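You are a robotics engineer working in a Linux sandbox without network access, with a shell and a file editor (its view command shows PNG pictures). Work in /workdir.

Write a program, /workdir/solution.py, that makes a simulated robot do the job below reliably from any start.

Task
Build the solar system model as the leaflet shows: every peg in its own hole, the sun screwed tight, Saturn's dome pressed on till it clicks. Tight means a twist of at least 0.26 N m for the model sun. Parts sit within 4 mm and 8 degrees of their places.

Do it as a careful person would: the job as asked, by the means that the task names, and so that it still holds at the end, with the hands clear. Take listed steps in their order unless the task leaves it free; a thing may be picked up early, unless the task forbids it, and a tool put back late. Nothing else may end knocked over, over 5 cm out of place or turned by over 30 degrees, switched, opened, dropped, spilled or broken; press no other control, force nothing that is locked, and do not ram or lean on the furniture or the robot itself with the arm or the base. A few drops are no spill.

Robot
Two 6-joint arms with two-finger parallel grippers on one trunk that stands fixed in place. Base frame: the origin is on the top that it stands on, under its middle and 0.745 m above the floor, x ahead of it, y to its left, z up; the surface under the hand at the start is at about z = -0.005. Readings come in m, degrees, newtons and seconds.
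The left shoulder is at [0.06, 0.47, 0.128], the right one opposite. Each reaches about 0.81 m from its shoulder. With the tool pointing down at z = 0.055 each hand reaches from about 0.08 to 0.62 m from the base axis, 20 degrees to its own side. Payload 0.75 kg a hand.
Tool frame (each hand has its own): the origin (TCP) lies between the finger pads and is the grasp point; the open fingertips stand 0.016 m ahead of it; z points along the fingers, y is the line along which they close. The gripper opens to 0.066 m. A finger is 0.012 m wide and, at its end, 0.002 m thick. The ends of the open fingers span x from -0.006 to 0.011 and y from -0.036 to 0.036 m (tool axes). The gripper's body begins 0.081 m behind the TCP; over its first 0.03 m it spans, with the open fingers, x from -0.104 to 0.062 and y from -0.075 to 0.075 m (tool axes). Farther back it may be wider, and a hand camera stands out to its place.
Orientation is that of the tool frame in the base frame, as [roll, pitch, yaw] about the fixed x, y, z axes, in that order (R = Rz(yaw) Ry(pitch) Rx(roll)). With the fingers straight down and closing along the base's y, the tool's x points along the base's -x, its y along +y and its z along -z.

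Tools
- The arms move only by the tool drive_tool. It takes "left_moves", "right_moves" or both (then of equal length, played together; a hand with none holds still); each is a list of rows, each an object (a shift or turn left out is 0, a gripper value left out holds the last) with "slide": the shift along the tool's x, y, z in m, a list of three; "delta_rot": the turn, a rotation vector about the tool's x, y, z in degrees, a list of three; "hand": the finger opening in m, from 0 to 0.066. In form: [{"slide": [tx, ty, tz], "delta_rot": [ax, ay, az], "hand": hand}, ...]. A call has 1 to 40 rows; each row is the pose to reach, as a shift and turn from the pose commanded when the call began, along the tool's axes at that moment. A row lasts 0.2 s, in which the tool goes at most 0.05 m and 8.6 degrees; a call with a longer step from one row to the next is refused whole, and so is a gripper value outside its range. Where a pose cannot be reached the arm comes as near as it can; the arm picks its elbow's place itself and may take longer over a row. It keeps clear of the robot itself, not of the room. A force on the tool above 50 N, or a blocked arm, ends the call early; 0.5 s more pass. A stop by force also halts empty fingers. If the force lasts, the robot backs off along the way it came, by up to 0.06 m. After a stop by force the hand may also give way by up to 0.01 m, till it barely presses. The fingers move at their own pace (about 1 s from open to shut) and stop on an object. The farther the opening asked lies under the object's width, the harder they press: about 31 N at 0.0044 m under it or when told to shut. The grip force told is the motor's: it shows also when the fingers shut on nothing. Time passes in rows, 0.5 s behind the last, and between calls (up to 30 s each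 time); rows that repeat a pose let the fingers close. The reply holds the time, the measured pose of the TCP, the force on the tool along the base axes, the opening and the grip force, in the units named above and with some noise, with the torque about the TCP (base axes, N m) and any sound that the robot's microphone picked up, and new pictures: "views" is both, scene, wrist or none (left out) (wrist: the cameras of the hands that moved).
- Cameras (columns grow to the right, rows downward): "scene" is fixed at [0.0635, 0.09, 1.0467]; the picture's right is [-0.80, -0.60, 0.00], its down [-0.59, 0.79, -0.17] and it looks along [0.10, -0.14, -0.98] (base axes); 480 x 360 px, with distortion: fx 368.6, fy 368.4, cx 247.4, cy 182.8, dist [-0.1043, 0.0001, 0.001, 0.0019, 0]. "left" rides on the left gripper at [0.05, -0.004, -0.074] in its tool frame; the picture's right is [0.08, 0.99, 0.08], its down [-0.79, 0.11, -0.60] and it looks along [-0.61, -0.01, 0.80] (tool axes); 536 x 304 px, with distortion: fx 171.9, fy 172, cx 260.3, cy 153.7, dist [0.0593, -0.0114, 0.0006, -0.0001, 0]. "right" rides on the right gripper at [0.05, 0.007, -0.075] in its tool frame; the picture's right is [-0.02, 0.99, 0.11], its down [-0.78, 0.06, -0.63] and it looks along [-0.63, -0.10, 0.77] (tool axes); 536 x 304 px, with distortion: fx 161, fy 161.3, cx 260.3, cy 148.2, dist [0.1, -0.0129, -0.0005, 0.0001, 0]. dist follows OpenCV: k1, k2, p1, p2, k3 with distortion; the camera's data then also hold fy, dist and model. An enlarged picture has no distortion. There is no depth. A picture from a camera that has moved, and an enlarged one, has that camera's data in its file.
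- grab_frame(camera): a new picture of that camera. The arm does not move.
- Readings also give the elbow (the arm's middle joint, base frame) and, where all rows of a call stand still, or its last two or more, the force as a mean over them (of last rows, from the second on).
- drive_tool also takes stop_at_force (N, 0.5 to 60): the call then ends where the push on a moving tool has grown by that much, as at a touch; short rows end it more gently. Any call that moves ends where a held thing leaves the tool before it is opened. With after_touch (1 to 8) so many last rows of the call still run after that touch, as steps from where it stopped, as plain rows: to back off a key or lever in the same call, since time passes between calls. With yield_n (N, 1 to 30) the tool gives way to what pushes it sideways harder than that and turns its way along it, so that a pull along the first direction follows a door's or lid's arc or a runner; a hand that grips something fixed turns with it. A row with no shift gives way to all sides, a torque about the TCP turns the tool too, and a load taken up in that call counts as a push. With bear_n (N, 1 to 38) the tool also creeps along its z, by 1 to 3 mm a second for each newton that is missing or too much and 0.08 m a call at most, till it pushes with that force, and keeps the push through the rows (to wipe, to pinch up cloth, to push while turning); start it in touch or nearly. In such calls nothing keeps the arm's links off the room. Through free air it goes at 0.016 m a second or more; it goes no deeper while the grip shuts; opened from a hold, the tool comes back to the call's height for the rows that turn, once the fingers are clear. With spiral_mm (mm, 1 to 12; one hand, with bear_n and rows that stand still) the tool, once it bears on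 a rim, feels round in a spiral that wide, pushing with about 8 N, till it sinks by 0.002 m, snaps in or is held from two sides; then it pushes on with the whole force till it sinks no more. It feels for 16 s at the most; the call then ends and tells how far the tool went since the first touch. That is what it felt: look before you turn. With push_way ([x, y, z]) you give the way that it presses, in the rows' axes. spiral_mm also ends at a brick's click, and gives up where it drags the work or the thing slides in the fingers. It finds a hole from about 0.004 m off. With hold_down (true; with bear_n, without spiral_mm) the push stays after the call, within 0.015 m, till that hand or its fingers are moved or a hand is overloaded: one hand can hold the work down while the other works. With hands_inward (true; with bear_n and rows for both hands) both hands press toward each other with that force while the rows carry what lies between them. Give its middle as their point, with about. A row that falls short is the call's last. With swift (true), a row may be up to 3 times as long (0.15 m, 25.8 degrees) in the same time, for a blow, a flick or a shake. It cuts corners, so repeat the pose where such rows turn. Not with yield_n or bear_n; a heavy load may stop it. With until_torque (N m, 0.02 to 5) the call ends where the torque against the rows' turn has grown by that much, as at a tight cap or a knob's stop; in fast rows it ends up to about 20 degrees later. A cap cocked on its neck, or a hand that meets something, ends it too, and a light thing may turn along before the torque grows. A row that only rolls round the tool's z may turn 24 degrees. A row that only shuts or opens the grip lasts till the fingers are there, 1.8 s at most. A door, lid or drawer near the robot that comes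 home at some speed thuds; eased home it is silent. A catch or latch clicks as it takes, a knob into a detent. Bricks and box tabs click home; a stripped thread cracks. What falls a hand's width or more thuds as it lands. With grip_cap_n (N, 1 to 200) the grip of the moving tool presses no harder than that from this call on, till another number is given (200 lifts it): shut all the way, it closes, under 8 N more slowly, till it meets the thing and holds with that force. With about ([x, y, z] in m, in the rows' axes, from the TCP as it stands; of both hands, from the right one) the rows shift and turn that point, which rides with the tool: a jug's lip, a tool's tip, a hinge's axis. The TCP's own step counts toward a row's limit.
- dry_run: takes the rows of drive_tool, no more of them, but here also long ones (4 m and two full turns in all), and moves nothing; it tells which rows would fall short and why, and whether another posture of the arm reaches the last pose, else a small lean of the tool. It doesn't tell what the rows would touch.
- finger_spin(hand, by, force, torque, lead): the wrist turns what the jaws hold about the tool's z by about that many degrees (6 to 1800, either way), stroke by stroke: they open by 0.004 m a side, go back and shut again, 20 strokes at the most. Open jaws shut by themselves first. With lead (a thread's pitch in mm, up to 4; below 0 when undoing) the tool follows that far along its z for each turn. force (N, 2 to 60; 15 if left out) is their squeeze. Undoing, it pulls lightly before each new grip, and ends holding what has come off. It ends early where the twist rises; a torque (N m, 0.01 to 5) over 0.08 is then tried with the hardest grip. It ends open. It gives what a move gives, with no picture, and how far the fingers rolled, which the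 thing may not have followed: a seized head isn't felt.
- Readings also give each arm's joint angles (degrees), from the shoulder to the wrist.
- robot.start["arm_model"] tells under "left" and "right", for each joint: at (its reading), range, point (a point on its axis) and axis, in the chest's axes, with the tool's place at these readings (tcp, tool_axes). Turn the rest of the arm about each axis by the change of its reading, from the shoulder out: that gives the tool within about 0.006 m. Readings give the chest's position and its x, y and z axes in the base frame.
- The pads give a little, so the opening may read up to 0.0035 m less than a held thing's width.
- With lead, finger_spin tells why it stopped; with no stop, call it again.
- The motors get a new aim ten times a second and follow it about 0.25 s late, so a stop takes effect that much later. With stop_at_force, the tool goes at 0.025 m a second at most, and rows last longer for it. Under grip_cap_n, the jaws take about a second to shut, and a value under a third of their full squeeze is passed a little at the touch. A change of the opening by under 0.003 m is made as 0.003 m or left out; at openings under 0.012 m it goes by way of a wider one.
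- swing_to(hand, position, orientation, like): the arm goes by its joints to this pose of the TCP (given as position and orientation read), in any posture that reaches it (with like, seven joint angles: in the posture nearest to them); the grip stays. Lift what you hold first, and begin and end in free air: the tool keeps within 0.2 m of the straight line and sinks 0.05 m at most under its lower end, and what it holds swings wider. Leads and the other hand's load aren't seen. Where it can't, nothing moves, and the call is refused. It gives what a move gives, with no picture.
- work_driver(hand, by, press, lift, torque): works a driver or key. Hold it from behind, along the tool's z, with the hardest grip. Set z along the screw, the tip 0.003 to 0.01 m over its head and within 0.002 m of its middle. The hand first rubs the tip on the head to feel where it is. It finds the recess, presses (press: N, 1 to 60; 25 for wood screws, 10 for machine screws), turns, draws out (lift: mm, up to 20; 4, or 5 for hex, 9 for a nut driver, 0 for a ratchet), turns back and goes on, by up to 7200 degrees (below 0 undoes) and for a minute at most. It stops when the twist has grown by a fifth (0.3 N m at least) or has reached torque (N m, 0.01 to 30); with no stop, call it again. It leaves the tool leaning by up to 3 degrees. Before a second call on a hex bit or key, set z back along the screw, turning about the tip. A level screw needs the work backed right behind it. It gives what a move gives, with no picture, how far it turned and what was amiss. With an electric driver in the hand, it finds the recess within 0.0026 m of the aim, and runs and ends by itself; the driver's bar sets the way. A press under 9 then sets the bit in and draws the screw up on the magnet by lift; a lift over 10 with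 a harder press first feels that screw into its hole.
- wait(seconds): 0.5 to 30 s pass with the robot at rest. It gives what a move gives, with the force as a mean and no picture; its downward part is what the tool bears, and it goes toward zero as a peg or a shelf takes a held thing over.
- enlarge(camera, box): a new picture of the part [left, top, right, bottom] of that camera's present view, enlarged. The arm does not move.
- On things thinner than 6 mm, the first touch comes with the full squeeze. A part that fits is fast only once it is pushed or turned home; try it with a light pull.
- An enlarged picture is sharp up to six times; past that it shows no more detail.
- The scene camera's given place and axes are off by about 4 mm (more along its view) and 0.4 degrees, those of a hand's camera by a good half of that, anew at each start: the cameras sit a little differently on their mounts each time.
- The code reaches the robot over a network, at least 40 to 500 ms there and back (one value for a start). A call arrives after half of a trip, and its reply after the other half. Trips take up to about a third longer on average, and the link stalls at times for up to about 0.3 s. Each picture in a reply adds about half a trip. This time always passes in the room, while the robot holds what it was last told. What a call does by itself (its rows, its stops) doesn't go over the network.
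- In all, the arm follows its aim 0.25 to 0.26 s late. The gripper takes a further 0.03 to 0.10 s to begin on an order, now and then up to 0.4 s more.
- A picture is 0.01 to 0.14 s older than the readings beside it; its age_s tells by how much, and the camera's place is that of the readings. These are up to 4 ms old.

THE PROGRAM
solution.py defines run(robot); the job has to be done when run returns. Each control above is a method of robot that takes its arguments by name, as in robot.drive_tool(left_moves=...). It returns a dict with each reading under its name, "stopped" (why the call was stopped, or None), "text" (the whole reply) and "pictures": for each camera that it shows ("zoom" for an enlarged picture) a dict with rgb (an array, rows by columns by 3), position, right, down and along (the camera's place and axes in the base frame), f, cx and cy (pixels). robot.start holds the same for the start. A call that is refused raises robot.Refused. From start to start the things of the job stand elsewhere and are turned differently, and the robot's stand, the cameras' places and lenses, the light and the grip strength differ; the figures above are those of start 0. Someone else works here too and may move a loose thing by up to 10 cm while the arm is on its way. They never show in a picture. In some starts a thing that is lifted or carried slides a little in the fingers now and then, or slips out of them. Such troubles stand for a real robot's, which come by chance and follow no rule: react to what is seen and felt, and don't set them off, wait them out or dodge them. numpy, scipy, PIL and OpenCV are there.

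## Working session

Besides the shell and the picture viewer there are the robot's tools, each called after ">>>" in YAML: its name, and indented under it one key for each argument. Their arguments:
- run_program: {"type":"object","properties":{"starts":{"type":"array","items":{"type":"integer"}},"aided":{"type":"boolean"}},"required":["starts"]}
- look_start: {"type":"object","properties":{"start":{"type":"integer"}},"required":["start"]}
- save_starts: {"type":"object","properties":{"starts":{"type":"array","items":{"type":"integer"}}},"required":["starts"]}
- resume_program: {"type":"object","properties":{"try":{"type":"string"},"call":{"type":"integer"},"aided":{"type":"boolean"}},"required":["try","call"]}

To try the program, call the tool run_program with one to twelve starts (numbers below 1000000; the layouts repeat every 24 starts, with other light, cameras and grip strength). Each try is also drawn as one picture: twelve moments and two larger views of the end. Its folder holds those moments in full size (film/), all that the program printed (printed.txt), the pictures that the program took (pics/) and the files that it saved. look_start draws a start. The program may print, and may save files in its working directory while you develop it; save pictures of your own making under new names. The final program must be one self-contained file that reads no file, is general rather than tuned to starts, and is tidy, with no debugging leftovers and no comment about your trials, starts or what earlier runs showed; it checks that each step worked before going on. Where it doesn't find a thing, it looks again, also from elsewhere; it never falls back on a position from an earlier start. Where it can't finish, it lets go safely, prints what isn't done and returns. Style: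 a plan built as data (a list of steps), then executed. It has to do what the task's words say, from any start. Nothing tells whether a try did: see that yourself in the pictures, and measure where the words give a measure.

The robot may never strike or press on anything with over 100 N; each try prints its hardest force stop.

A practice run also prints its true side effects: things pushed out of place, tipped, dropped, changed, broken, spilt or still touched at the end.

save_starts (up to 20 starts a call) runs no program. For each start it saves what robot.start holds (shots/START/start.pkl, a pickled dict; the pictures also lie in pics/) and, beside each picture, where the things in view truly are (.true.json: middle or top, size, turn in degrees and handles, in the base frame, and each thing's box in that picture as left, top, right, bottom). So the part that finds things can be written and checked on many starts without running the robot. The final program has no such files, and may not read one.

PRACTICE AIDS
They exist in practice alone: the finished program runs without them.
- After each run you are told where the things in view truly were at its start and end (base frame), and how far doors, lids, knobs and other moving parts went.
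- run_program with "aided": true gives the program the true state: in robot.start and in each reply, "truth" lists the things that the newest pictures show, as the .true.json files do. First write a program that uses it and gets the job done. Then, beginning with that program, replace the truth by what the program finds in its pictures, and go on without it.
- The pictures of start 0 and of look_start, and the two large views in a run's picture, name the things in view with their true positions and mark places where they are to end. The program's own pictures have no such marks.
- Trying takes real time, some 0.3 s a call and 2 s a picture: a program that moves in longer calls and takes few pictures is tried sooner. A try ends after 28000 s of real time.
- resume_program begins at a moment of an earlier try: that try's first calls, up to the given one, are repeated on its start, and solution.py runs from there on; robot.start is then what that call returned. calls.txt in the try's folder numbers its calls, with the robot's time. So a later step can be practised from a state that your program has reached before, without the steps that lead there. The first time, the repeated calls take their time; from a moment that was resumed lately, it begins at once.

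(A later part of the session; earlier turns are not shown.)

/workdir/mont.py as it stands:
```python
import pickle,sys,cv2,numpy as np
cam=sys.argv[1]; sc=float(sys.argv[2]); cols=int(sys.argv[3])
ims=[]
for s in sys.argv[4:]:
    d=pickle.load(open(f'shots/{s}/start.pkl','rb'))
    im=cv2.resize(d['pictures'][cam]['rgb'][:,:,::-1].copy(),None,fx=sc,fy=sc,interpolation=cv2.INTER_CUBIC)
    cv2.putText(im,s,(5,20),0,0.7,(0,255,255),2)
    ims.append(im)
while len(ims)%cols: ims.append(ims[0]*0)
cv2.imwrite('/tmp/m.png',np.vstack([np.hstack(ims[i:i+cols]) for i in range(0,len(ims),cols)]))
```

```bash
cd /workdir; ls runs/004_start1 runs/004_start1/pics; cat runs/004_start1/calls.txt; head -c 7000 runs/004_start1/printed.txt | tail -c 3500; cat > tile.py <<'E'
import sys,cv2,numpy as np
sc=float(sys.argv[1]); cols=int(sys.argv[2]); ims=[]
for f in sys.argv[3:]:
    im=cv2.imread(f); im=cv2.resize(im,None,fx=sc,fy=sc,interpolation=cv2.INTER_CUBIC if sc>=1 else cv2.INTER_AREA)
    cv2.putText(im,f.split('/')[-1][:-4],(3,12),0,0.4,(0,255,255),1); ims.append(im)
H=max(i.shape[0] for i in ims);W=max(i.shape[1] for i in ims)
ims=[np.pad(i,((0,H-i.shape[0]),(0,W-i.shape[1]),(0,0))) for i in ims]
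while len(ims)%cols: ims.append(ims[0]*0)
cv2.imwrite('/tmp/m.png',np.vstack([np.hstack(ims[i:i+cols]) for i in range(0,len(ims),cols)]))
E
python3 tile.py 1.3 3 $(ls runs/004_start1/pics/*zoom*.png | head -6)
```

```text
runs/004_start1:
calls.txt
film
film.png
pics
printed.txt
solution.py

runs/004_start1/pics:
000_left.json
000_left.png
000_right.json
000_right.png
000_scene.json
000_scene.png
003_scene.json
003_scene.png
004_zoom.json
004_zoom.png
005_zoom.json
005_zoom.png
006_zoom.json
006_zoom.png
007_zoom.json
007_zoom.png
008_zoom.json
008_zoom.png
009_zoom.json
009_zoom.png
010_zoom.json
010_zoom.png
011_zoom.json
011_zoom.png
012_zoom.json
012_zoom.png
013_zoom.json
013_zoom.png
1 1.9 s swing_to
2 3.6 s swing_to
3 3.7 s grab_frame
4 3.8 s enlarge
5 3.9 s enlarge
6 4.0 s enlarge
7 4.1 s enlarge
8 4.2 s enlarge
9 4.3 s enlarge
10 4.5 s enlarge
11 4.5 s enlarge
12 4.7 s enlarge
13 4.8 s enlarge
-0.007]], 'lies_open': 0.2, 'neck': [0.391, -0.396, -0.003]}]
time_s: 1.9
left_position: [0.3014, 0.4994, 0.2461]
left_orientation: [-179.8, -1.1, 179.8]
left_ft_force: [4.2, -0.2, 2.6]
left_wrist_torque: [-0.02, 0.08, 0.03]
left_grip_width: 0.066
left_gripper_force: 0.1
left_joint angles: [-6.9, -21.1, 0.0, 108.0, 0.1, 94.3, -7.1]
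left_elbow: [0.0081, 0.4641, 0.429]
right_position: [0.3382, -0.2448, 0.2646]
right_orientation: [-179.2, -1.0, -179.8]
right_ft_force: [-1.8, -0.8, -1.6]
right_wrist_torque: [0.02, -0.09, -0.03]
right_grip_width: 0.066
right_gripper_force: 0.1
right_joint angles: [39.0, 1.0, 0.0, 81.8, 0.0, 98.5, 38.7]
right_elbow: [0.1098, -0.4291, 0.4269]
chest position: [-0.0002, -0.0002, 0.128]
chest axes: [[1.0, 0.0001, 0.0], [-0.0001, 1.0, 0.0], [0.0, 0.0, 1.0]]
dict_keys(['stopped', 'text', 'taken', 'truth', 'pictures'])
{'position': array([-0.0762,  0.0238,  1.0324]), 'right': array([-0.1513, -0.9885,  0.    ]), 'down': array([-0.9392,  0.1437, -0.3119]), 'along': array([ 0.3083, -0.0472, -0.9501]), 'f': 982.3, 'cx': 273.3, 'cy': 485.2, 'age_s': 0.036, 'rgb': (358, 480, 3)} None
{'position': array([-0.0762,  0.0238,  1.0324]), 'right': array([-0.1513, -0.9885,  0.    ]), 'down': array([-0.9392,  0.1437, -0.3119]), 'along': array([ 0.3083, -0.0472, -0.9501]), 'f': 1618.7, 'cx': 275.5, 'cy': 243.7, 'age_s': 0.032, 'rgb': (358, 480, 3)} None
{'position': array([-0.0762,  0.0238,  1.0324]), 'right': array([-0.1513, -0.9885,  0.    ]), 'down': array([-0.9392,  0.1437, -0.3119]), 'along': array([ 0.3083, -0.0472, -0.9501]), 'f': 2237.4, 'cx': -204.7, 'cy': 372.8, 'age_s': 0.032, 'rgb': (358, 480, 3)} None
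{'position': array([-0.0762,  0.0238,  1.0324]), 'right': array([-0.1513, -0.9885,  0.    ]), 'down': array([-0.9392,  0.1437, -0.3119]), 'along': array([ 0.3083, -0.0472, -0.9501]), 'f': 2237.4, 'cx': -2.5, 'cy': 545.7, 'age_s': 0.032, 'rgb': (358, 480, 3)} None
{'position': array([-0.0762,  0.0238,  1.0324]), 'right': array([-0.1513, -0.9885,  0.    ]), 'down': array([-0.9392,  0.1437, -0.3119]), 'along': array([ 0.3083, -0.0472, -0.9501]), 'f': 2228.0, 'cx': 794.9, 'cy': 438.5, 'age_s': 0.032, 'rgb': (358, 480, 3)} None
{'position': array([-0.0762,  0.0238,  1.0324]), 'right': array([-0.1513, -0.9885,  0.    ]), 'down': array([-0.9392,  0.1437, -0.3119]), 'along': array([ 0.3083, -0.0472, -0.9501]), 'f': 2221.8, 'cx': 882.9, 'cy': 67.9, 'age_s': 0.032, 'rgb': (358, 480, 3)} None
{'position': array([-0.0762,  0.0238,  1.0324]), 'right': array([-0.1513, -0.9885,  0.    ]), 'down': array([-0.9392,  0.1437, -0.3119]), 'along': array([ 0.3083, -0.0472, -0.9501]), 'f': 1965.9, 'cx': 115.8, 'cy': 706.1, 'age_s': 0.042, 'rgb': (358, 480, 3)} None
{'position': array([-0.0762,  0.0238,  1.0324]), 'right': array([-0.1513, -0.9885,  0.    ]), 'down': array([-0.9392,  0.1437, -0.3119]), 'along': array([ 0.3083, -0.0472, -0.9501]), 'f': 1949.2, 'cx': 132.5, 'cy': 922.2, 'age_s': 0.032, 'rgb': (358, 480, 3)} None
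{'position': array([-0.0762,  0.0238,  1.0324]), 'right': array([-0.1513, -0.9885,  0.    ]), 'down': array([-0.9392,  0.1437, -0.3119]), 'along': array([ 0.3083, -0.0472, -0.9501]), 'f': 1958.7, 'cx': 471.8, 'cy': 658.1, 'age_s': 0.018, 'rgb': (358, 480, 3)} None
{'position': array([-0.0762,  0.0238,  1.0324]), 'right': array([-0.1513, -0.9885,  0.    ]), 'down': array([-0.9392,  0.1437, -0.3119]), 'along': array([ 0.3083, -0.0472, -0.9501]), 'f': 1968.3, 'cx': 511.0, 'cy': 880.3, 'age_s': 0.018, 'rgb': (358, 480, 3)} None
```

View /tmp/m.png

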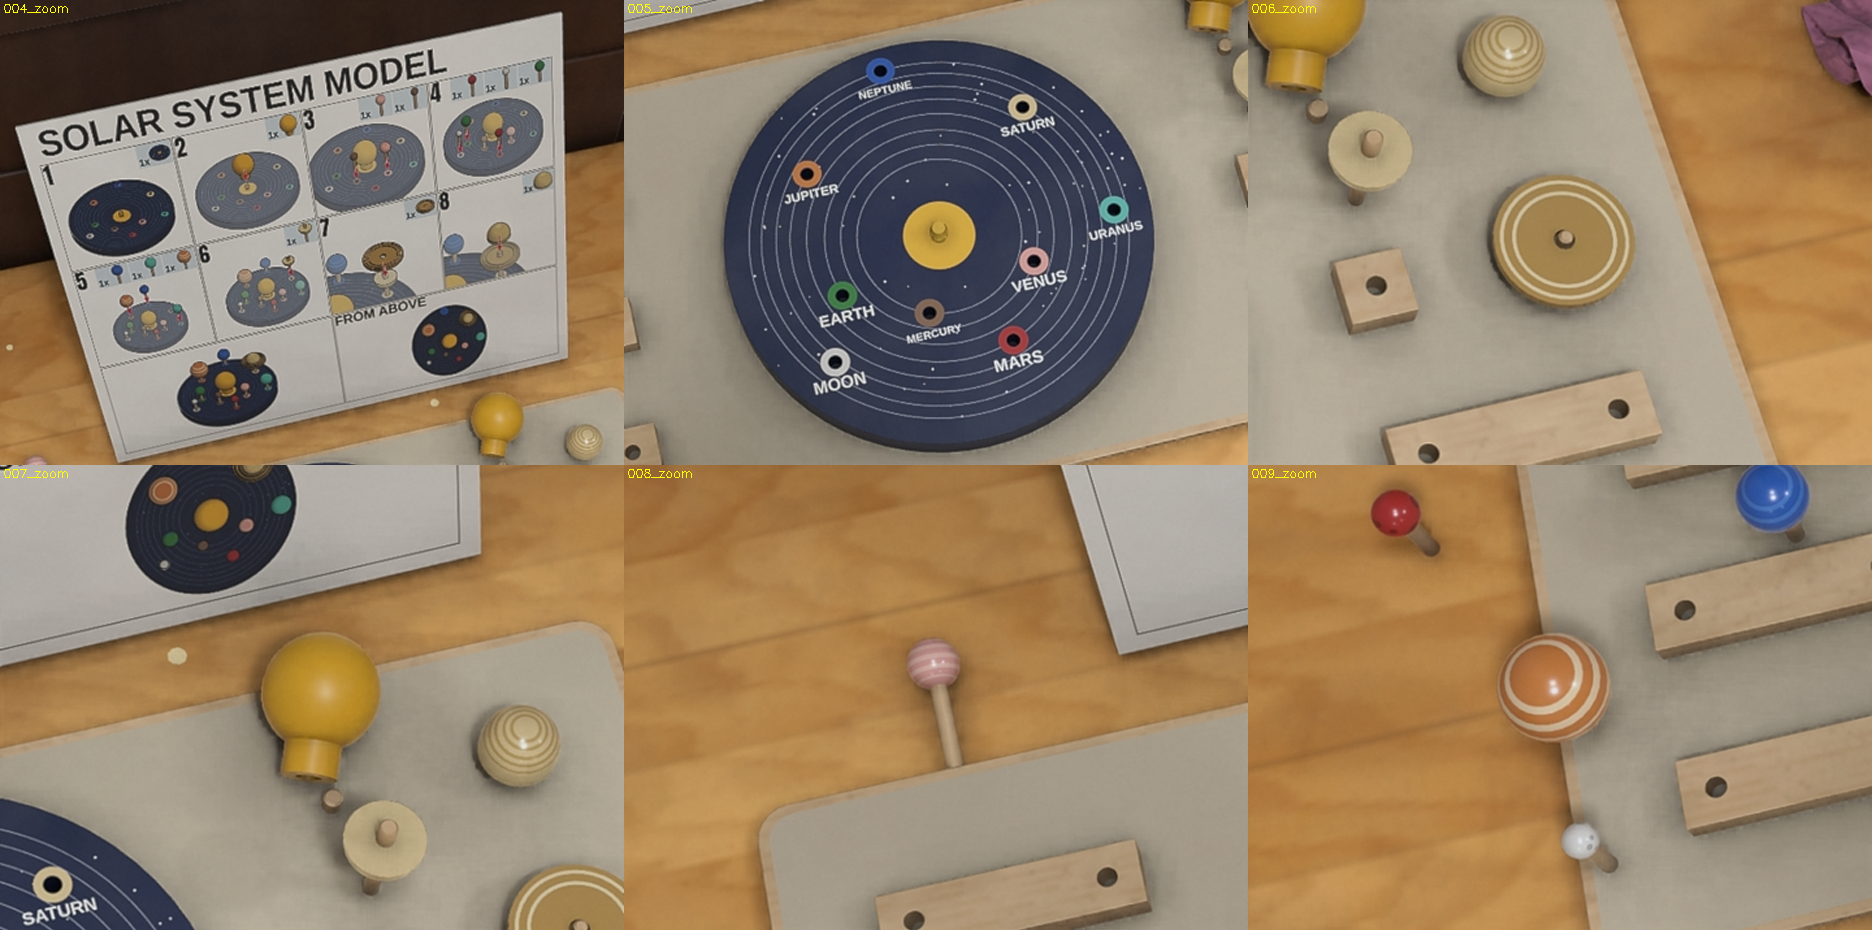

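```bash
cd /workdir; P=runs/004_start1/pics; python3 tile.py 2 2 $P/013_zoom.png $P/011_zoom.png $P/012_zoom.png $P/010_zoom.png
```

```text
(no output)
```

View /tmp/m.png

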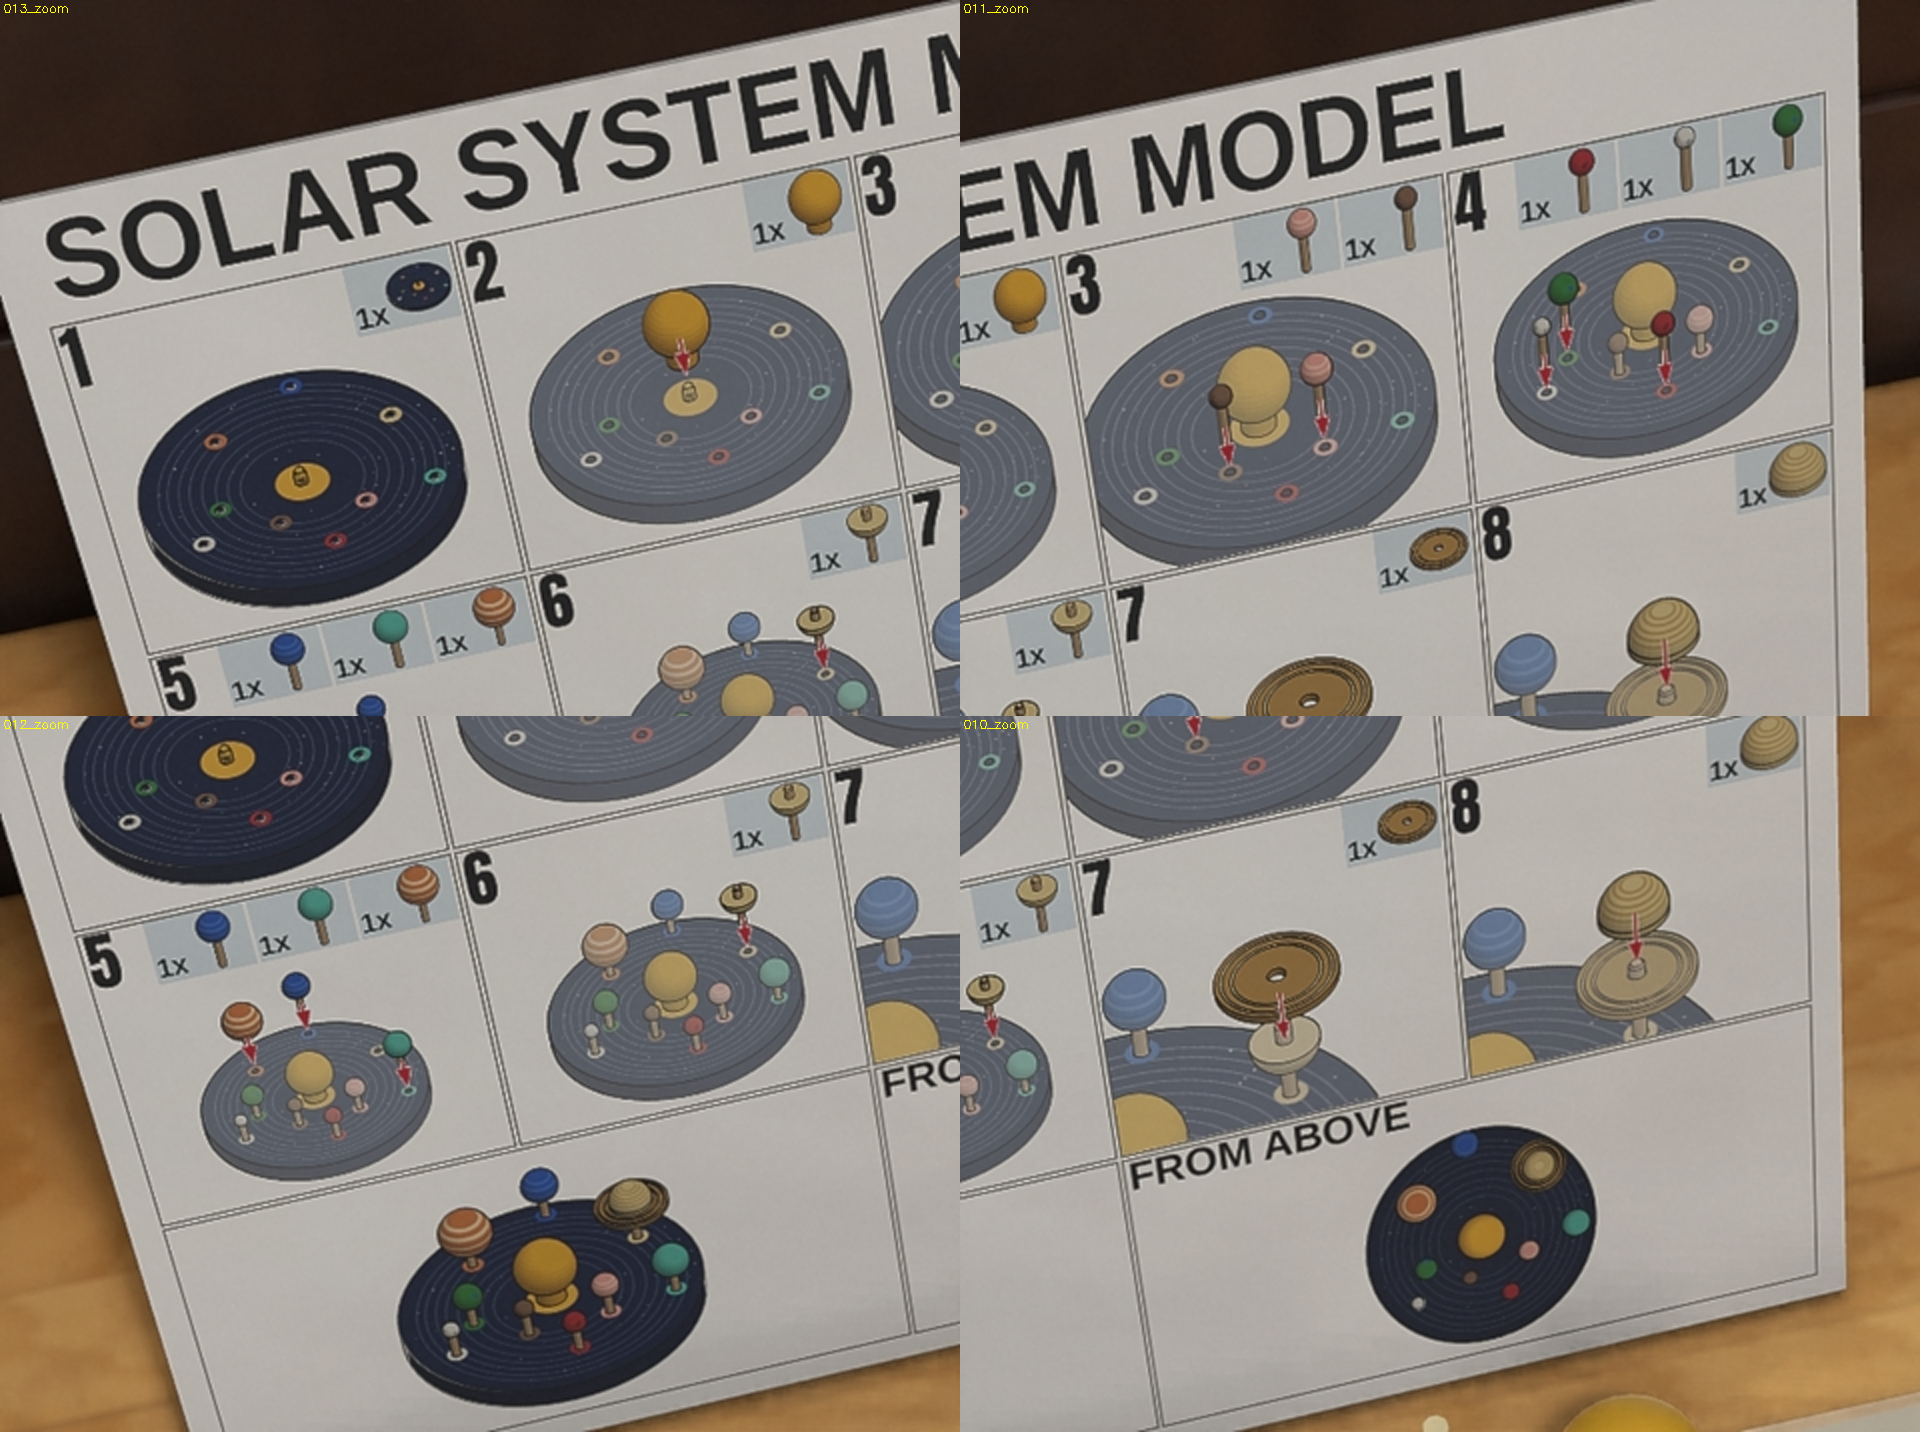

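View /workdir/runs/004_start1/film.png

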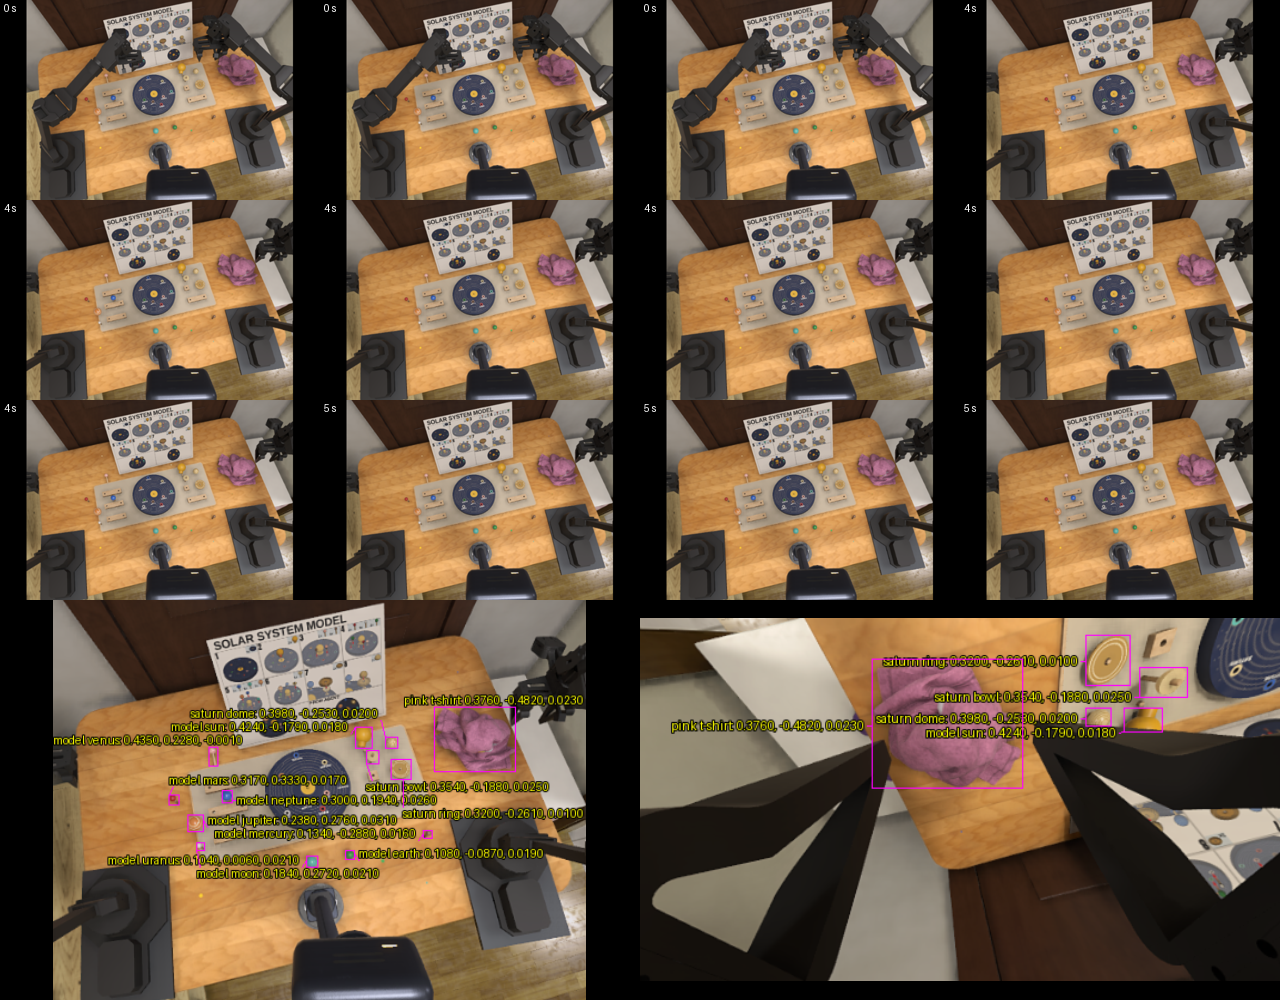

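```bash
cd /workdir; python3 - <<'E'
import json,pickle,numpy as np
S=list(range(28))+[48,49]
sz={}
for s in S:
    d=json.load(open(f'shots/{s}/pics/000_scene.true.json'))
    for t in d['things']:
        if 'size' in t: sz.setdefault(t['name'],[]).append(tuple(t['size']))
from collections import Counter
for k,v in sz.items(): print(k,Counter(v).most_common(6))
np.set_printoptions(precision=3,suppress=True,linewidth=200)
from scipy.spatial.transform import Rotation as R
for s in S:
    d=pickle.load(open(f'shots/{s}/start.pkl','rb'))
    p=d['pictures']['scene']
    tt=json.load(open(f'shots/{s}/pics/000_scene.true.json'))
    z=[t['foot_top_z'][0] for t in tt['things'] if 'board' in t['name']]
    o=f"{s} {p['position']} {p['along']} f{p['f']} z{z}"
    for h in('left','right'):
        Rm=R.from_euler('xyz',d[h+'_orientation'],degrees=True).as_matrix(); q=d['pictures'][h]
        o+=f" | {Rm.T@(q['position']-d[h+'_position'])} {Rm.T@q['along']} {q['f']}"
    print(o)
E
```

```text
model mercury [((0.015, 0.015, 0.051), 9), ((0.015, 0.015, 0.05), 6), ((0.015, 0.015, 0.049), 5), ((0.016, 0.016, 0.052), 4), ((0.016, 0.016, 0.053), 3), ((0.016, 0.016, 0.051), 3)]
model venus [((0.021, 0.021, 0.055), 10), ((0.022, 0.022, 0.057), 6), ((0.021, 0.021, 0.054), 5), ((0.02, 0.02, 0.053), 4), ((0.021, 0.021, 0.056), 4), ((0.022, 0.022, 0.058), 1)]
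model earth [((0.023, 0.023, 0.057), 11), ((0.023, 0.023, 0.056), 5), ((0.022, 0.022, 0.055), 5), ((0.024, 0.024, 0.059), 4), ((0.024, 0.024, 0.058), 3), ((0.023, 0.023, 0.058), 2)]
model mars [((0.018, 0.018, 0.053), 10), ((0.018, 0.018, 0.052), 6), ((0.018, 0.018, 0.051), 4), ((0.019, 0.019, 0.055), 4), ((0.019, 0.019, 0.054), 4), ((0.018, 0.018, 0.054), 2)]
model jupiter [((0.04, 0.04, 0.071), 8), ((0.041, 0.041, 0.072), 5), ((0.039, 0.039, 0.068), 4), ((0.04, 0.04, 0.069), 3), ((0.042, 0.042, 0.073), 3), ((0.039, 0.039, 0.069), 2)]
saturn bowl [((0.033, 0.033, 0.059), 10), ((0.032, 0.032, 0.058), 6), ((0.033, 0.033, 0.06), 5), ((0.034, 0.034, 0.061), 4), ((0.031, 0.031, 0.057), 3), ((0.032, 0.032, 0.057), 2)]
model uranus [((0.029, 0.029, 0.062), 7), ((0.029, 0.029, 0.061), 6), ((0.028, 0.028, 0.06), 5), ((0.028, 0.028, 0.059), 4), ((0.03, 0.03, 0.064), 3), ((0.029, 0.029, 0.063), 3)]
model neptune [((0.028, 0.028, 0.061), 11), ((0.027, 0.027, 0.06), 4), ((0.029, 0.029, 0.063), 4), ((0.027, 0.027, 0.058), 3), ((0.029, 0.029, 0.062), 3), ((0.027, 0.027, 0.059), 3)]
model moon [((0.013, 0.013, 0.049), 9), ((0.013, 0.013, 0.048), 7), ((0.014, 0.014, 0.05), 6), ((0.014, 0.014, 0.051), 4), ((0.013, 0.013, 0.047), 2)]
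saturn ring [((0.054, 0.054, 0.004), 11), ((0.053, 0.053, 0.004), 6), ((0.052, 0.052, 0.004), 5), ((0.056, 0.056, 0.004), 4), ((0.055, 0.055, 0.004), 4)]
model sun [((0.048, 0.048, 0.059), 9), ((0.047, 0.047, 0.057), 5), ((0.046, 0.046, 0.056), 3), ((0.05, 0.05, 0.061), 3), ((0.049, 0.049, 0.06), 3), ((0.048, 0.048, 0.058), 2)]
saturn dome [((0.031, 0.033, 0.02), 8), ((0.031, 0.032, 0.02), 7), ((0.032, 0.033, 0.02), 4), ((0.03, 0.031, 0.019), 3), ((0.032, 0.034, 0.021), 3), ((0.032, 0.033, 0.021), 3)]
orbit disc [((0.226, 0.226, 0.03), 4), ((0.23, 0.23, 0.031), 4), ((0.231, 0.231, 0.031), 4), ((0.222, 0.222, 0.03), 3), ((0.236, 0.236, 0.031), 3), ((0.239, 0.239, 0.032), 2)]
cream work board [((0.622, 0.264, 0.025), 3), ((0.61, 0.259, 0.024), 3), ((0.649, 0.275, 0.026), 3), ((0.634, 0.269, 0.025), 3), ((0.658, 0.279, 0.026), 2), ((0.635, 0.269, 0.025), 2)]
solar system leaflet [((0.42, 0.193, 0.265), 30)]
0 [0.064 0.09  1.047] [ 0.104 -0.139 -0.985] f368.6 z[-0.005] | [ 0.05  -0.004 -0.074] [-0.606 -0.014  0.795] 171.9 | [ 0.05   0.007 -0.075] [-0.629 -0.102  0.771] 161.0
1 [-0.076  0.024  1.032] [ 0.308 -0.047 -0.95 ] f376.9 z[-0.008] | [ 0.052 -0.005 -0.07 ] [-0.571  0.024  0.821] 181.3 | [ 0.045 -0.002 -0.073] [-0.6   -0.006  0.8  ] 174.4
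2 [-0.068  0.56   1.358] [ 0.215 -0.367 -0.905] f464.9 z[-0.003] | [ 0.044 -0.004 -0.071] [-0.589  0.019  0.808] 209.6 | [ 0.052 -0.002 -0.074] [-0.509 -0.02   0.86 ] 191.9
3 [-0.166  0.156  1.311] [ 0.283 -0.174 -0.943] f460.3 z[-0.002] | [ 0.05  -0.001 -0.072] [-0.511  0.063  0.857] 179.4 | [ 0.053 -0.001 -0.072] [-0.612 -0.029  0.79 ] 192.5
4 [-0.114 -0.114  1.354] [ 0.225  0.088 -0.97 ] f460.3 z[-0.002] | [ 0.052  0.003 -0.072] [-0.54  -0.023  0.842] 189.9 | [ 0.056  0.002 -0.076] [-0.602  0.015  0.799] 163.2
5 [-0.123  0.013  1.012] [ 0.304 -0.062 -0.951] f387.8 z[-0.005] | [ 0.047  0.003 -0.074] [-0.627  0.041  0.778] 163.1 | [ 0.052  0.007 -0.076] [-0.53  -0.004  0.848] 188.1
6 [0.08  0.301 1.011] [ 0.122 -0.281 -0.952] f359.2 z[-0.004] | [ 0.051 -0.003 -0.074] [-0.552  0.078  0.83 ] 206.9 | [ 0.044  0.002 -0.07 ] [-0.596  0.009  0.803] 202.1
7 [-0.003  0.21   0.994] [ 0.24  -0.316 -0.918] f352.5 z[-0.008] | [ 0.05  -0.004 -0.074] [-0.535 -0.021  0.845] 200.3 | [ 0.05   0.004 -0.073] [-0.506 -0.02   0.862] 201.9
8 [-0.357  0.485  0.649] [ 0.653 -0.54  -0.53 ] f437.8 z[-0.007] | [ 0.054 -0.009 -0.074] [-0.6    0.092  0.795] 204.0 | [ 0.054 -0.002 -0.076] [-0.535 -0.016  0.845] 189.6
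9 [-0.35   0.466  0.598] [ 0.58  -0.593 -0.558] f422.9 z[-0.008] | [ 0.051 -0.003 -0.071] [-0.637 -0.015  0.771] 168.6 | [ 0.053  0.005 -0.07 ] [-0.62   0.022  0.785] 161.5
10 [-0.033  0.124  1.   ] [ 0.254 -0.207 -0.945] f384.2 z[-0.002] | [ 0.046 -0.004 -0.073] [-0.601 -0.014  0.799] 182.4 | [ 0.049  0.007 -0.075] [-0.625 -0.014  0.781] 198.0
11 [-0.043 -0.013  0.984] [ 0.317  0.095 -0.944] f350.1 z[-0.001] | [ 0.049  0.001 -0.072] [-0.574  0.071  0.815] 203.2 | [ 0.051  0.001 -0.073] [-0.547 -0.064  0.834] 179.4
12 [-0.207 -0.059  1.305] [ 0.341  0.093 -0.936] f460.3 z[-0.004] | [ 0.044 -0.002 -0.07 ] [-0.519  0.032  0.854] 182.8 | [ 0.05   0.004 -0.072] [-0.552  0.038  0.833] 166.6
13 [-0.067  0.041  1.028] [ 0.247 -0.104 -0.963] f367.9 z[-0.005] | [ 0.045 -0.006 -0.071] [-0.524  0.034  0.851] 204.1 | [ 0.053 -0.    -0.076] [-0.528 -0.086  0.845] 166.9
14 [-0.334 -0.512  0.315] [ 0.733  0.651 -0.2  ] f455.7 z[-0.001] | [ 0.052 -0.008 -0.075] [-0.609  0.061  0.791] 187.0 | [ 0.044  0.007 -0.071] [-0.587  0.003  0.81 ] 168.3
15 [-0.111  0.096  1.01 ] [ 0.316 -0.102 -0.943] f367.7 z[-0.005] | [ 0.053 -0.008 -0.076] [-0.518  0.023  0.855] 182.4 | [ 0.05  -0.001 -0.071] [-0.588 -0.106  0.802] 163.3
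16 [-0.135 -0.38   0.897] [ 0.393  0.42  -0.818] f365.6 z[-0.006] | [ 0.049 -0.006 -0.075] [-0.547  0.098  0.831] 199.7 | [ 0.052  0.007 -0.074] [-0.52  -0.096  0.849] 194.8
17 [-0.188  0.145  1.022] [ 0.359 -0.044 -0.932] f421.0 z[-0.006] | [ 0.049  0.002 -0.072] [-0.588  0.103  0.802] 195.6 | [ 0.052  0.    -0.075] [-0.601 -0.088  0.795] 164.2
18 [0.043 0.215 0.998] [ 0.189 -0.212 -0.959] f387.3 z[-0.008] | [ 0.052 -0.005 -0.071] [-0.579  0.028  0.815] 181.3 | [ 0.053 -0.002 -0.072] [-0.623  0.027  0.782] 172.5
19 [-0.157  0.3    1.332] [ 0.284 -0.244 -0.927] f451.2 z[-0.008] | [ 0.052 -0.005 -0.073] [-0.552  0.015  0.834] 176.1 | [ 0.044  0.005 -0.07 ] [-0.628  0.016  0.778] 188.5
20 [-0.045  0.477  1.312] [ 0.207 -0.336 -0.919] f460.3 z[-0.001] | [ 0.054 -0.007 -0.072] [-0.55   0.064  0.833] 205.2 | [ 0.049  0.002 -0.071] [-0.504 -0.092  0.859] 175.4
21 [-0.116  0.222  1.393] [ 0.241 -0.138 -0.961] f442.3 z[-0.006] | [ 0.054 -0.001 -0.074] [-0.558 -0.015  0.829] 208.6 | [ 0.052  0.003 -0.073] [-0.558 -0.002  0.83 ] 194.5
22 [-0.114 -0.088  0.969] [ 0.323  0.087 -0.942] f439.3 z[-0.005] | [ 0.049 -0.003 -0.07 ] [-0.603  0.021  0.797] 176.5 | [ 0.047  0.008 -0.071] [-0.628 -0.073  0.775] 174.5
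23 [-0.105 -0.09   1.014] [ 0.33   0.053 -0.942] f395.7 z[-0.002] | [ 0.053 -0.    -0.07 ] [-0.536  0.056  0.842] 166.2 | [ 0.055  0.002 -0.074] [-0.618 -0.019  0.786] 167.3
24 [0.023 0.183 1.024] [ 0.167 -0.241 -0.956] f360.0 z[-0.005] | [ 0.045 -0.005 -0.073] [-0.63   0.048  0.775] 182.8 | [ 0.049 -0.002 -0.071] [-0.507  0.021  0.862] 211.3
25 [ 0.125 -0.799  0.532] [ 0.038  0.874 -0.484] f384.2 z[-0.008] | [ 0.051 -0.003 -0.072] [-0.554  0.085  0.828] 175.7 | [ 0.049  0.001 -0.07 ] [-0.512 -0.085  0.855] 163.8
26 [-0.159  0.084  1.052] [ 0.323  0.002 -0.946] f350.1 z[-0.003] | [ 0.056 -0.005 -0.075] [-0.603  0.014  0.797] 183.9 | [ 0.046  0.005 -0.071] [-0.561 -0.03   0.828] 192.5
27 [-0.065 -0.046  1.362] [ 0.203 -0.019 -0.979] f460.3 z[-0.002] | [ 0.046 -0.004 -0.073] [-0.574  0.102  0.812] 200.9 | [ 0.051 -0.001 -0.075] [-0.535 -0.029  0.844] 192.9
48 [-0.173  0.076  1.351] [ 0.286 -0.102 -0.953] f464.9 z[-0.005] | [ 0.054 -0.002 -0.075] [-0.63   0.022  0.777] 149.3 | [ 0.05   0.007 -0.072] [-0.543 -0.019  0.84 ] 171.0
49 [-0.067 -0.053  1.033] [ 0.206  0.059 -0.977] f368.6 z[-0.008] | [ 0.043 -0.007 -0.069] [-0.624  0.012  0.781] 159.9 | [ 0.056  0.004 -0.075] [-0.563 -0.06   0.825] 167.1
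```

```bash
cd /workdir; python3 mont.py scene 1.3 3 9 14 16 25 22 17
```

```text
(no output)
```

View /tmp/m.png

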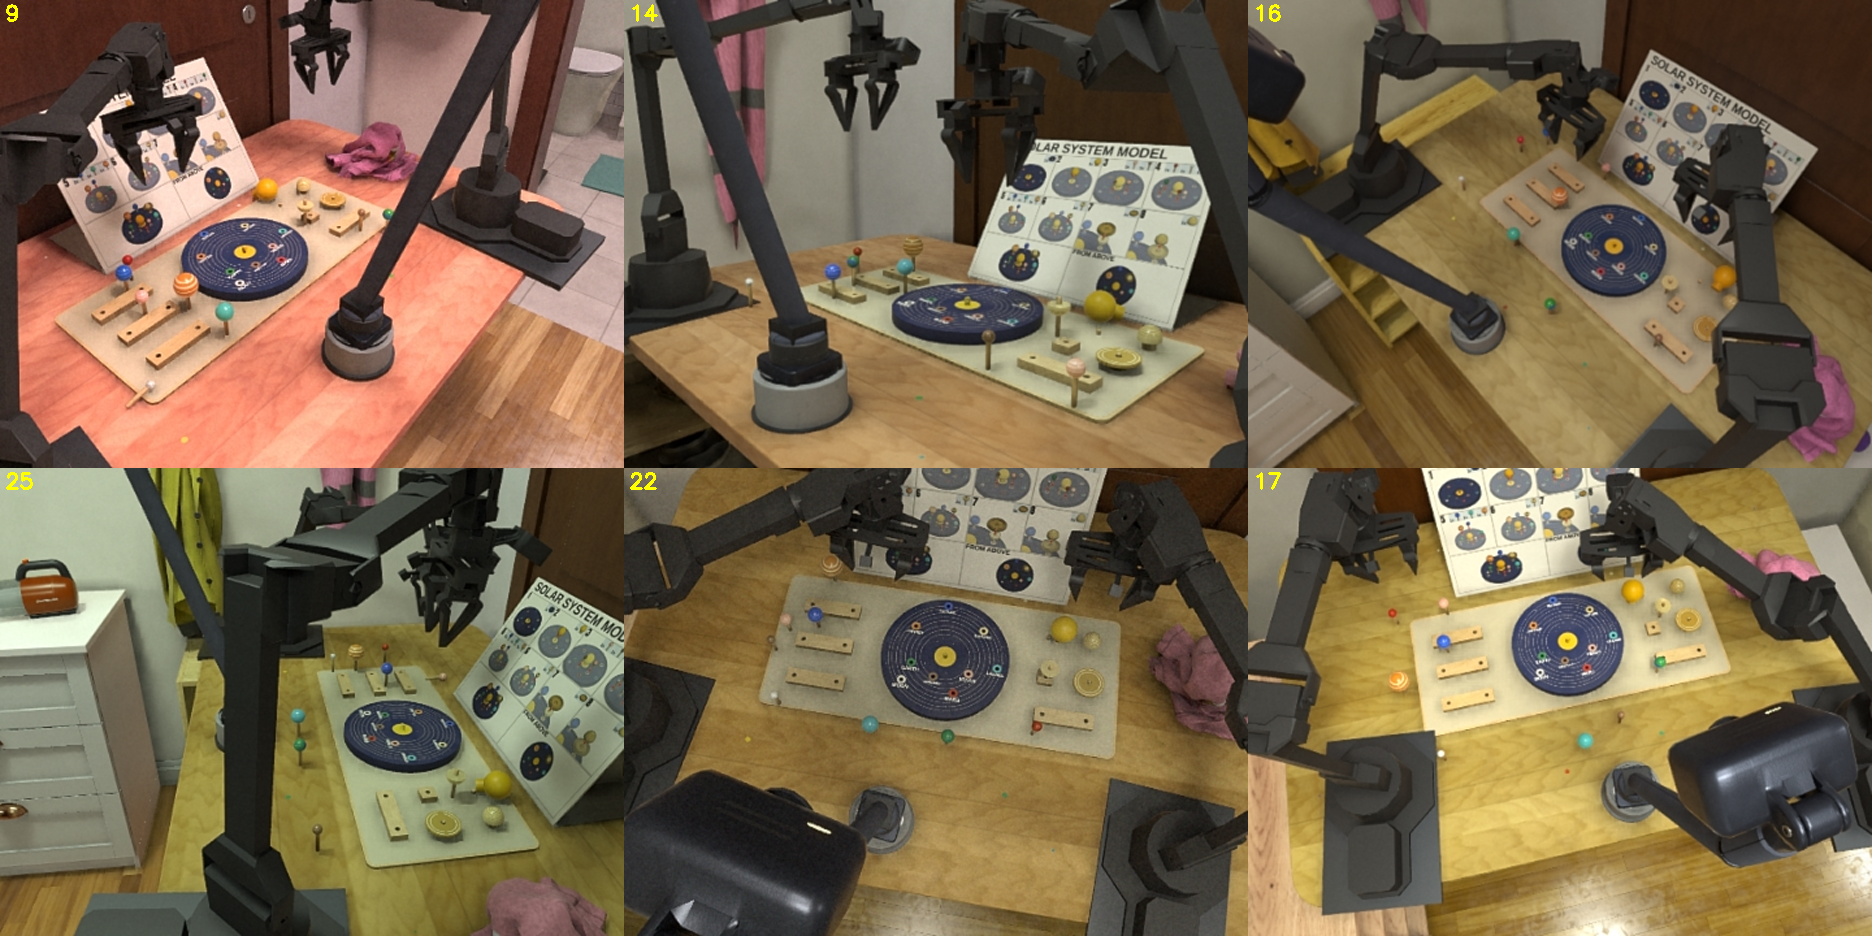

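```bash
mkdir -p /workdir/exp; cd /workdir; cat > exp/base.py <<'E'
import numpy as np, cv2, pickle, time
from scipy.spatial.transform import Rotation as Rot
np.set_printoptions(precision=4,suppress=True,linewidth=200)
SH={'left':np.array([0.06,0.47,0.128]),'right':np.array([0.06,-0.47,0.128])}
def rv(v): return Rot.from_rotvec(v).as_matrix()
def tool_R(heading,tilt=0.):
    # heading: direction (deg) in which the camera looks; tilt: fingers lean that way
    return Rot.from_euler('z',heading,degrees=True).as_matrix()@Rot.from_euler('y',-tilt,degrees=True).as_matrix()@np.diag([-1.,1,-1])
class Rig:
    def __init__(s,robot):
        s.r=robot; s.last=robot.start; s.log=[('start',{},s.strip(robot.start))]; s.n=0; s.truth={}
        s.tr(robot.start)
        s.mount={}
        for h in SH:
            p,R=s.pose(h); q=robot.start['pictures'][h]
            s.mount[h]=(R.T@(q['position']-p),R.T@np.array([q['right'],q['down'],q['along']]).T)
    def tr(s,r):
        for t in r.get('truth') or []: s.truth[t['name'].split()[-1]]=t
    def strip(s,r):
        r=dict(r); r['pictures']={k:{a:b for a,b in v.items() if a!='rgb'} for k,v in r.get('pictures',{}).items()}; return r
    def call(s,name,**kw):
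        t=time.time()
        r=getattr(s.r,name)(**kw); s.n+=1
        r['wall']=time.time()-t
        s.log.append((name,kw,s.strip(r))); s.tr(r)
        if 'left_position' in r: s.last=r
        return r
    def save(s): pickle.dump(s.log,open('log.pkl','wb'))
    def pose(s,h): return np.array(s.last[h+'_position']),Rot.from_euler('xyz',s.last[h+'_orientation'],degrees=True).as_matrix()
    def swing(s,h,p,R): return s.call('swing_to',hand=h,position=list(map(float,p)),orientation=list(map(float,Rot.from_matrix(R).as_euler('xyz',degrees=True))))
    def move(s,h,p,R=None,hand=None,step=0.03,hold=0,**kw):
        p0,R0=s.pose(h)
        d=R0.T@(np.array(p)-p0); w=np.zeros(3) if R is None else Rot.from_matrix(R0.T@R).as_rotvec(degrees=True)
        n=int(max(1,np.ceil(np.linalg.norm(d)/step),np.ceil(np.linalg.norm(w)/8)))
        rows=[dict(slide=(d*k/n).tolist(),delta_rot=(w*k/n).tolist()) for k in list(range(1,n+1))+[n]*hold]
        if hand is not None:
            for r in rows: r['hand']=hand
        return s.call('drive_tool',**{h+'_moves':rows},**kw)
    def shift(s,h,d,**kw): return s.move(h,s.pose(h)[0]+d,**kw)
    def px(s,c,X):
        q=s.r.start['pictures'][c]
        if c=='scene': C,M=q['position'],np.array([q['right'],q['down'],q['along']]).T
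        else:
            p,R=s.pose(c); C=p+R@s.mount[c][0]; M=R@s.mount[c][1]
        d=M.T@(np.array(X)-C); x=d[:2]/d[2]; r2=x@x
        return np.array([q['cx'],q['cy']])+q['f']*x*(1+q['dist'][0]*r2+q['dist'][1]*r2*r2)
    def zoom(s,c,X,w,h=None):
        H,W=s.r.start['pictures'][c]['rgb'].shape[:2]
        h=h or w*H/W
        u,v=s.px(c,X); l=int(np.clip(u-w/2,0,W-w)); t=int(np.clip(v-h/2,0,H-h))
        return s.call('enlarge',camera=c,box=[l,t,int(l+w),int(t+h)])['pictures']['zoom']
    def show(s,h,tag=''):
        r=s.last; print(s.n,tag,r['time_s'],r[h+'_position'],r[h+'_orientation'],'F',r[h+'_ft_force'],'T',r[h+'_wrist_torque'],'g',r[h+'_grip_width'],r[h+'_gripper_force'],r[h+'_joint angles'],r['stopped'])
E
cat > exp/e1.py <<'E'
def run(robot):
    g=Rig(robot)
    try: body(g)
    finally: g.save()
def body(g):
    D=np.array(g.truth['disc']['centre'])
    g.swing('right',[0.3,-0.5,0.25],tool_R(0))
    h='left'
    g.swing(h,D+[0,0.03,0.1],tool_R(-60)); g.show(h,'swing %s'%(D+[0,0.03,0.1]))
    for box in ([0,0,536,304],[100,0,400,300],[200,0,300,300],[100,50,400,150],[-50,-50,250,250],[100.5,20.5,250.2,170.7]):
        try:
            r=g.call('enlarge',camera=h,box=box); z=r['pictures']['zoom']; print(box,z['rgb'].shape,z['f'],z['cx'],z['cy'],r['wall'],r['text'])
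        except g.r.Refused as e: print('refused',e)
    g.call('wait',seconds=2); g.show(h,'wait')
    for ax in range(3):
        for d in [0.5]*8+[-0.5]*10+[2,2,-2,-2,-2,2]:
            e=np.zeros(3); e[ax]=d/1000
            g.shift(h,e); g.show(h,f'{ax} {d}')
    print([ (l[0],round(l[2].get('wall',0),2)) for l in g.log])
E
cat exp/base.py exp/e1.py > solution.py
```

```text
(no output)
```

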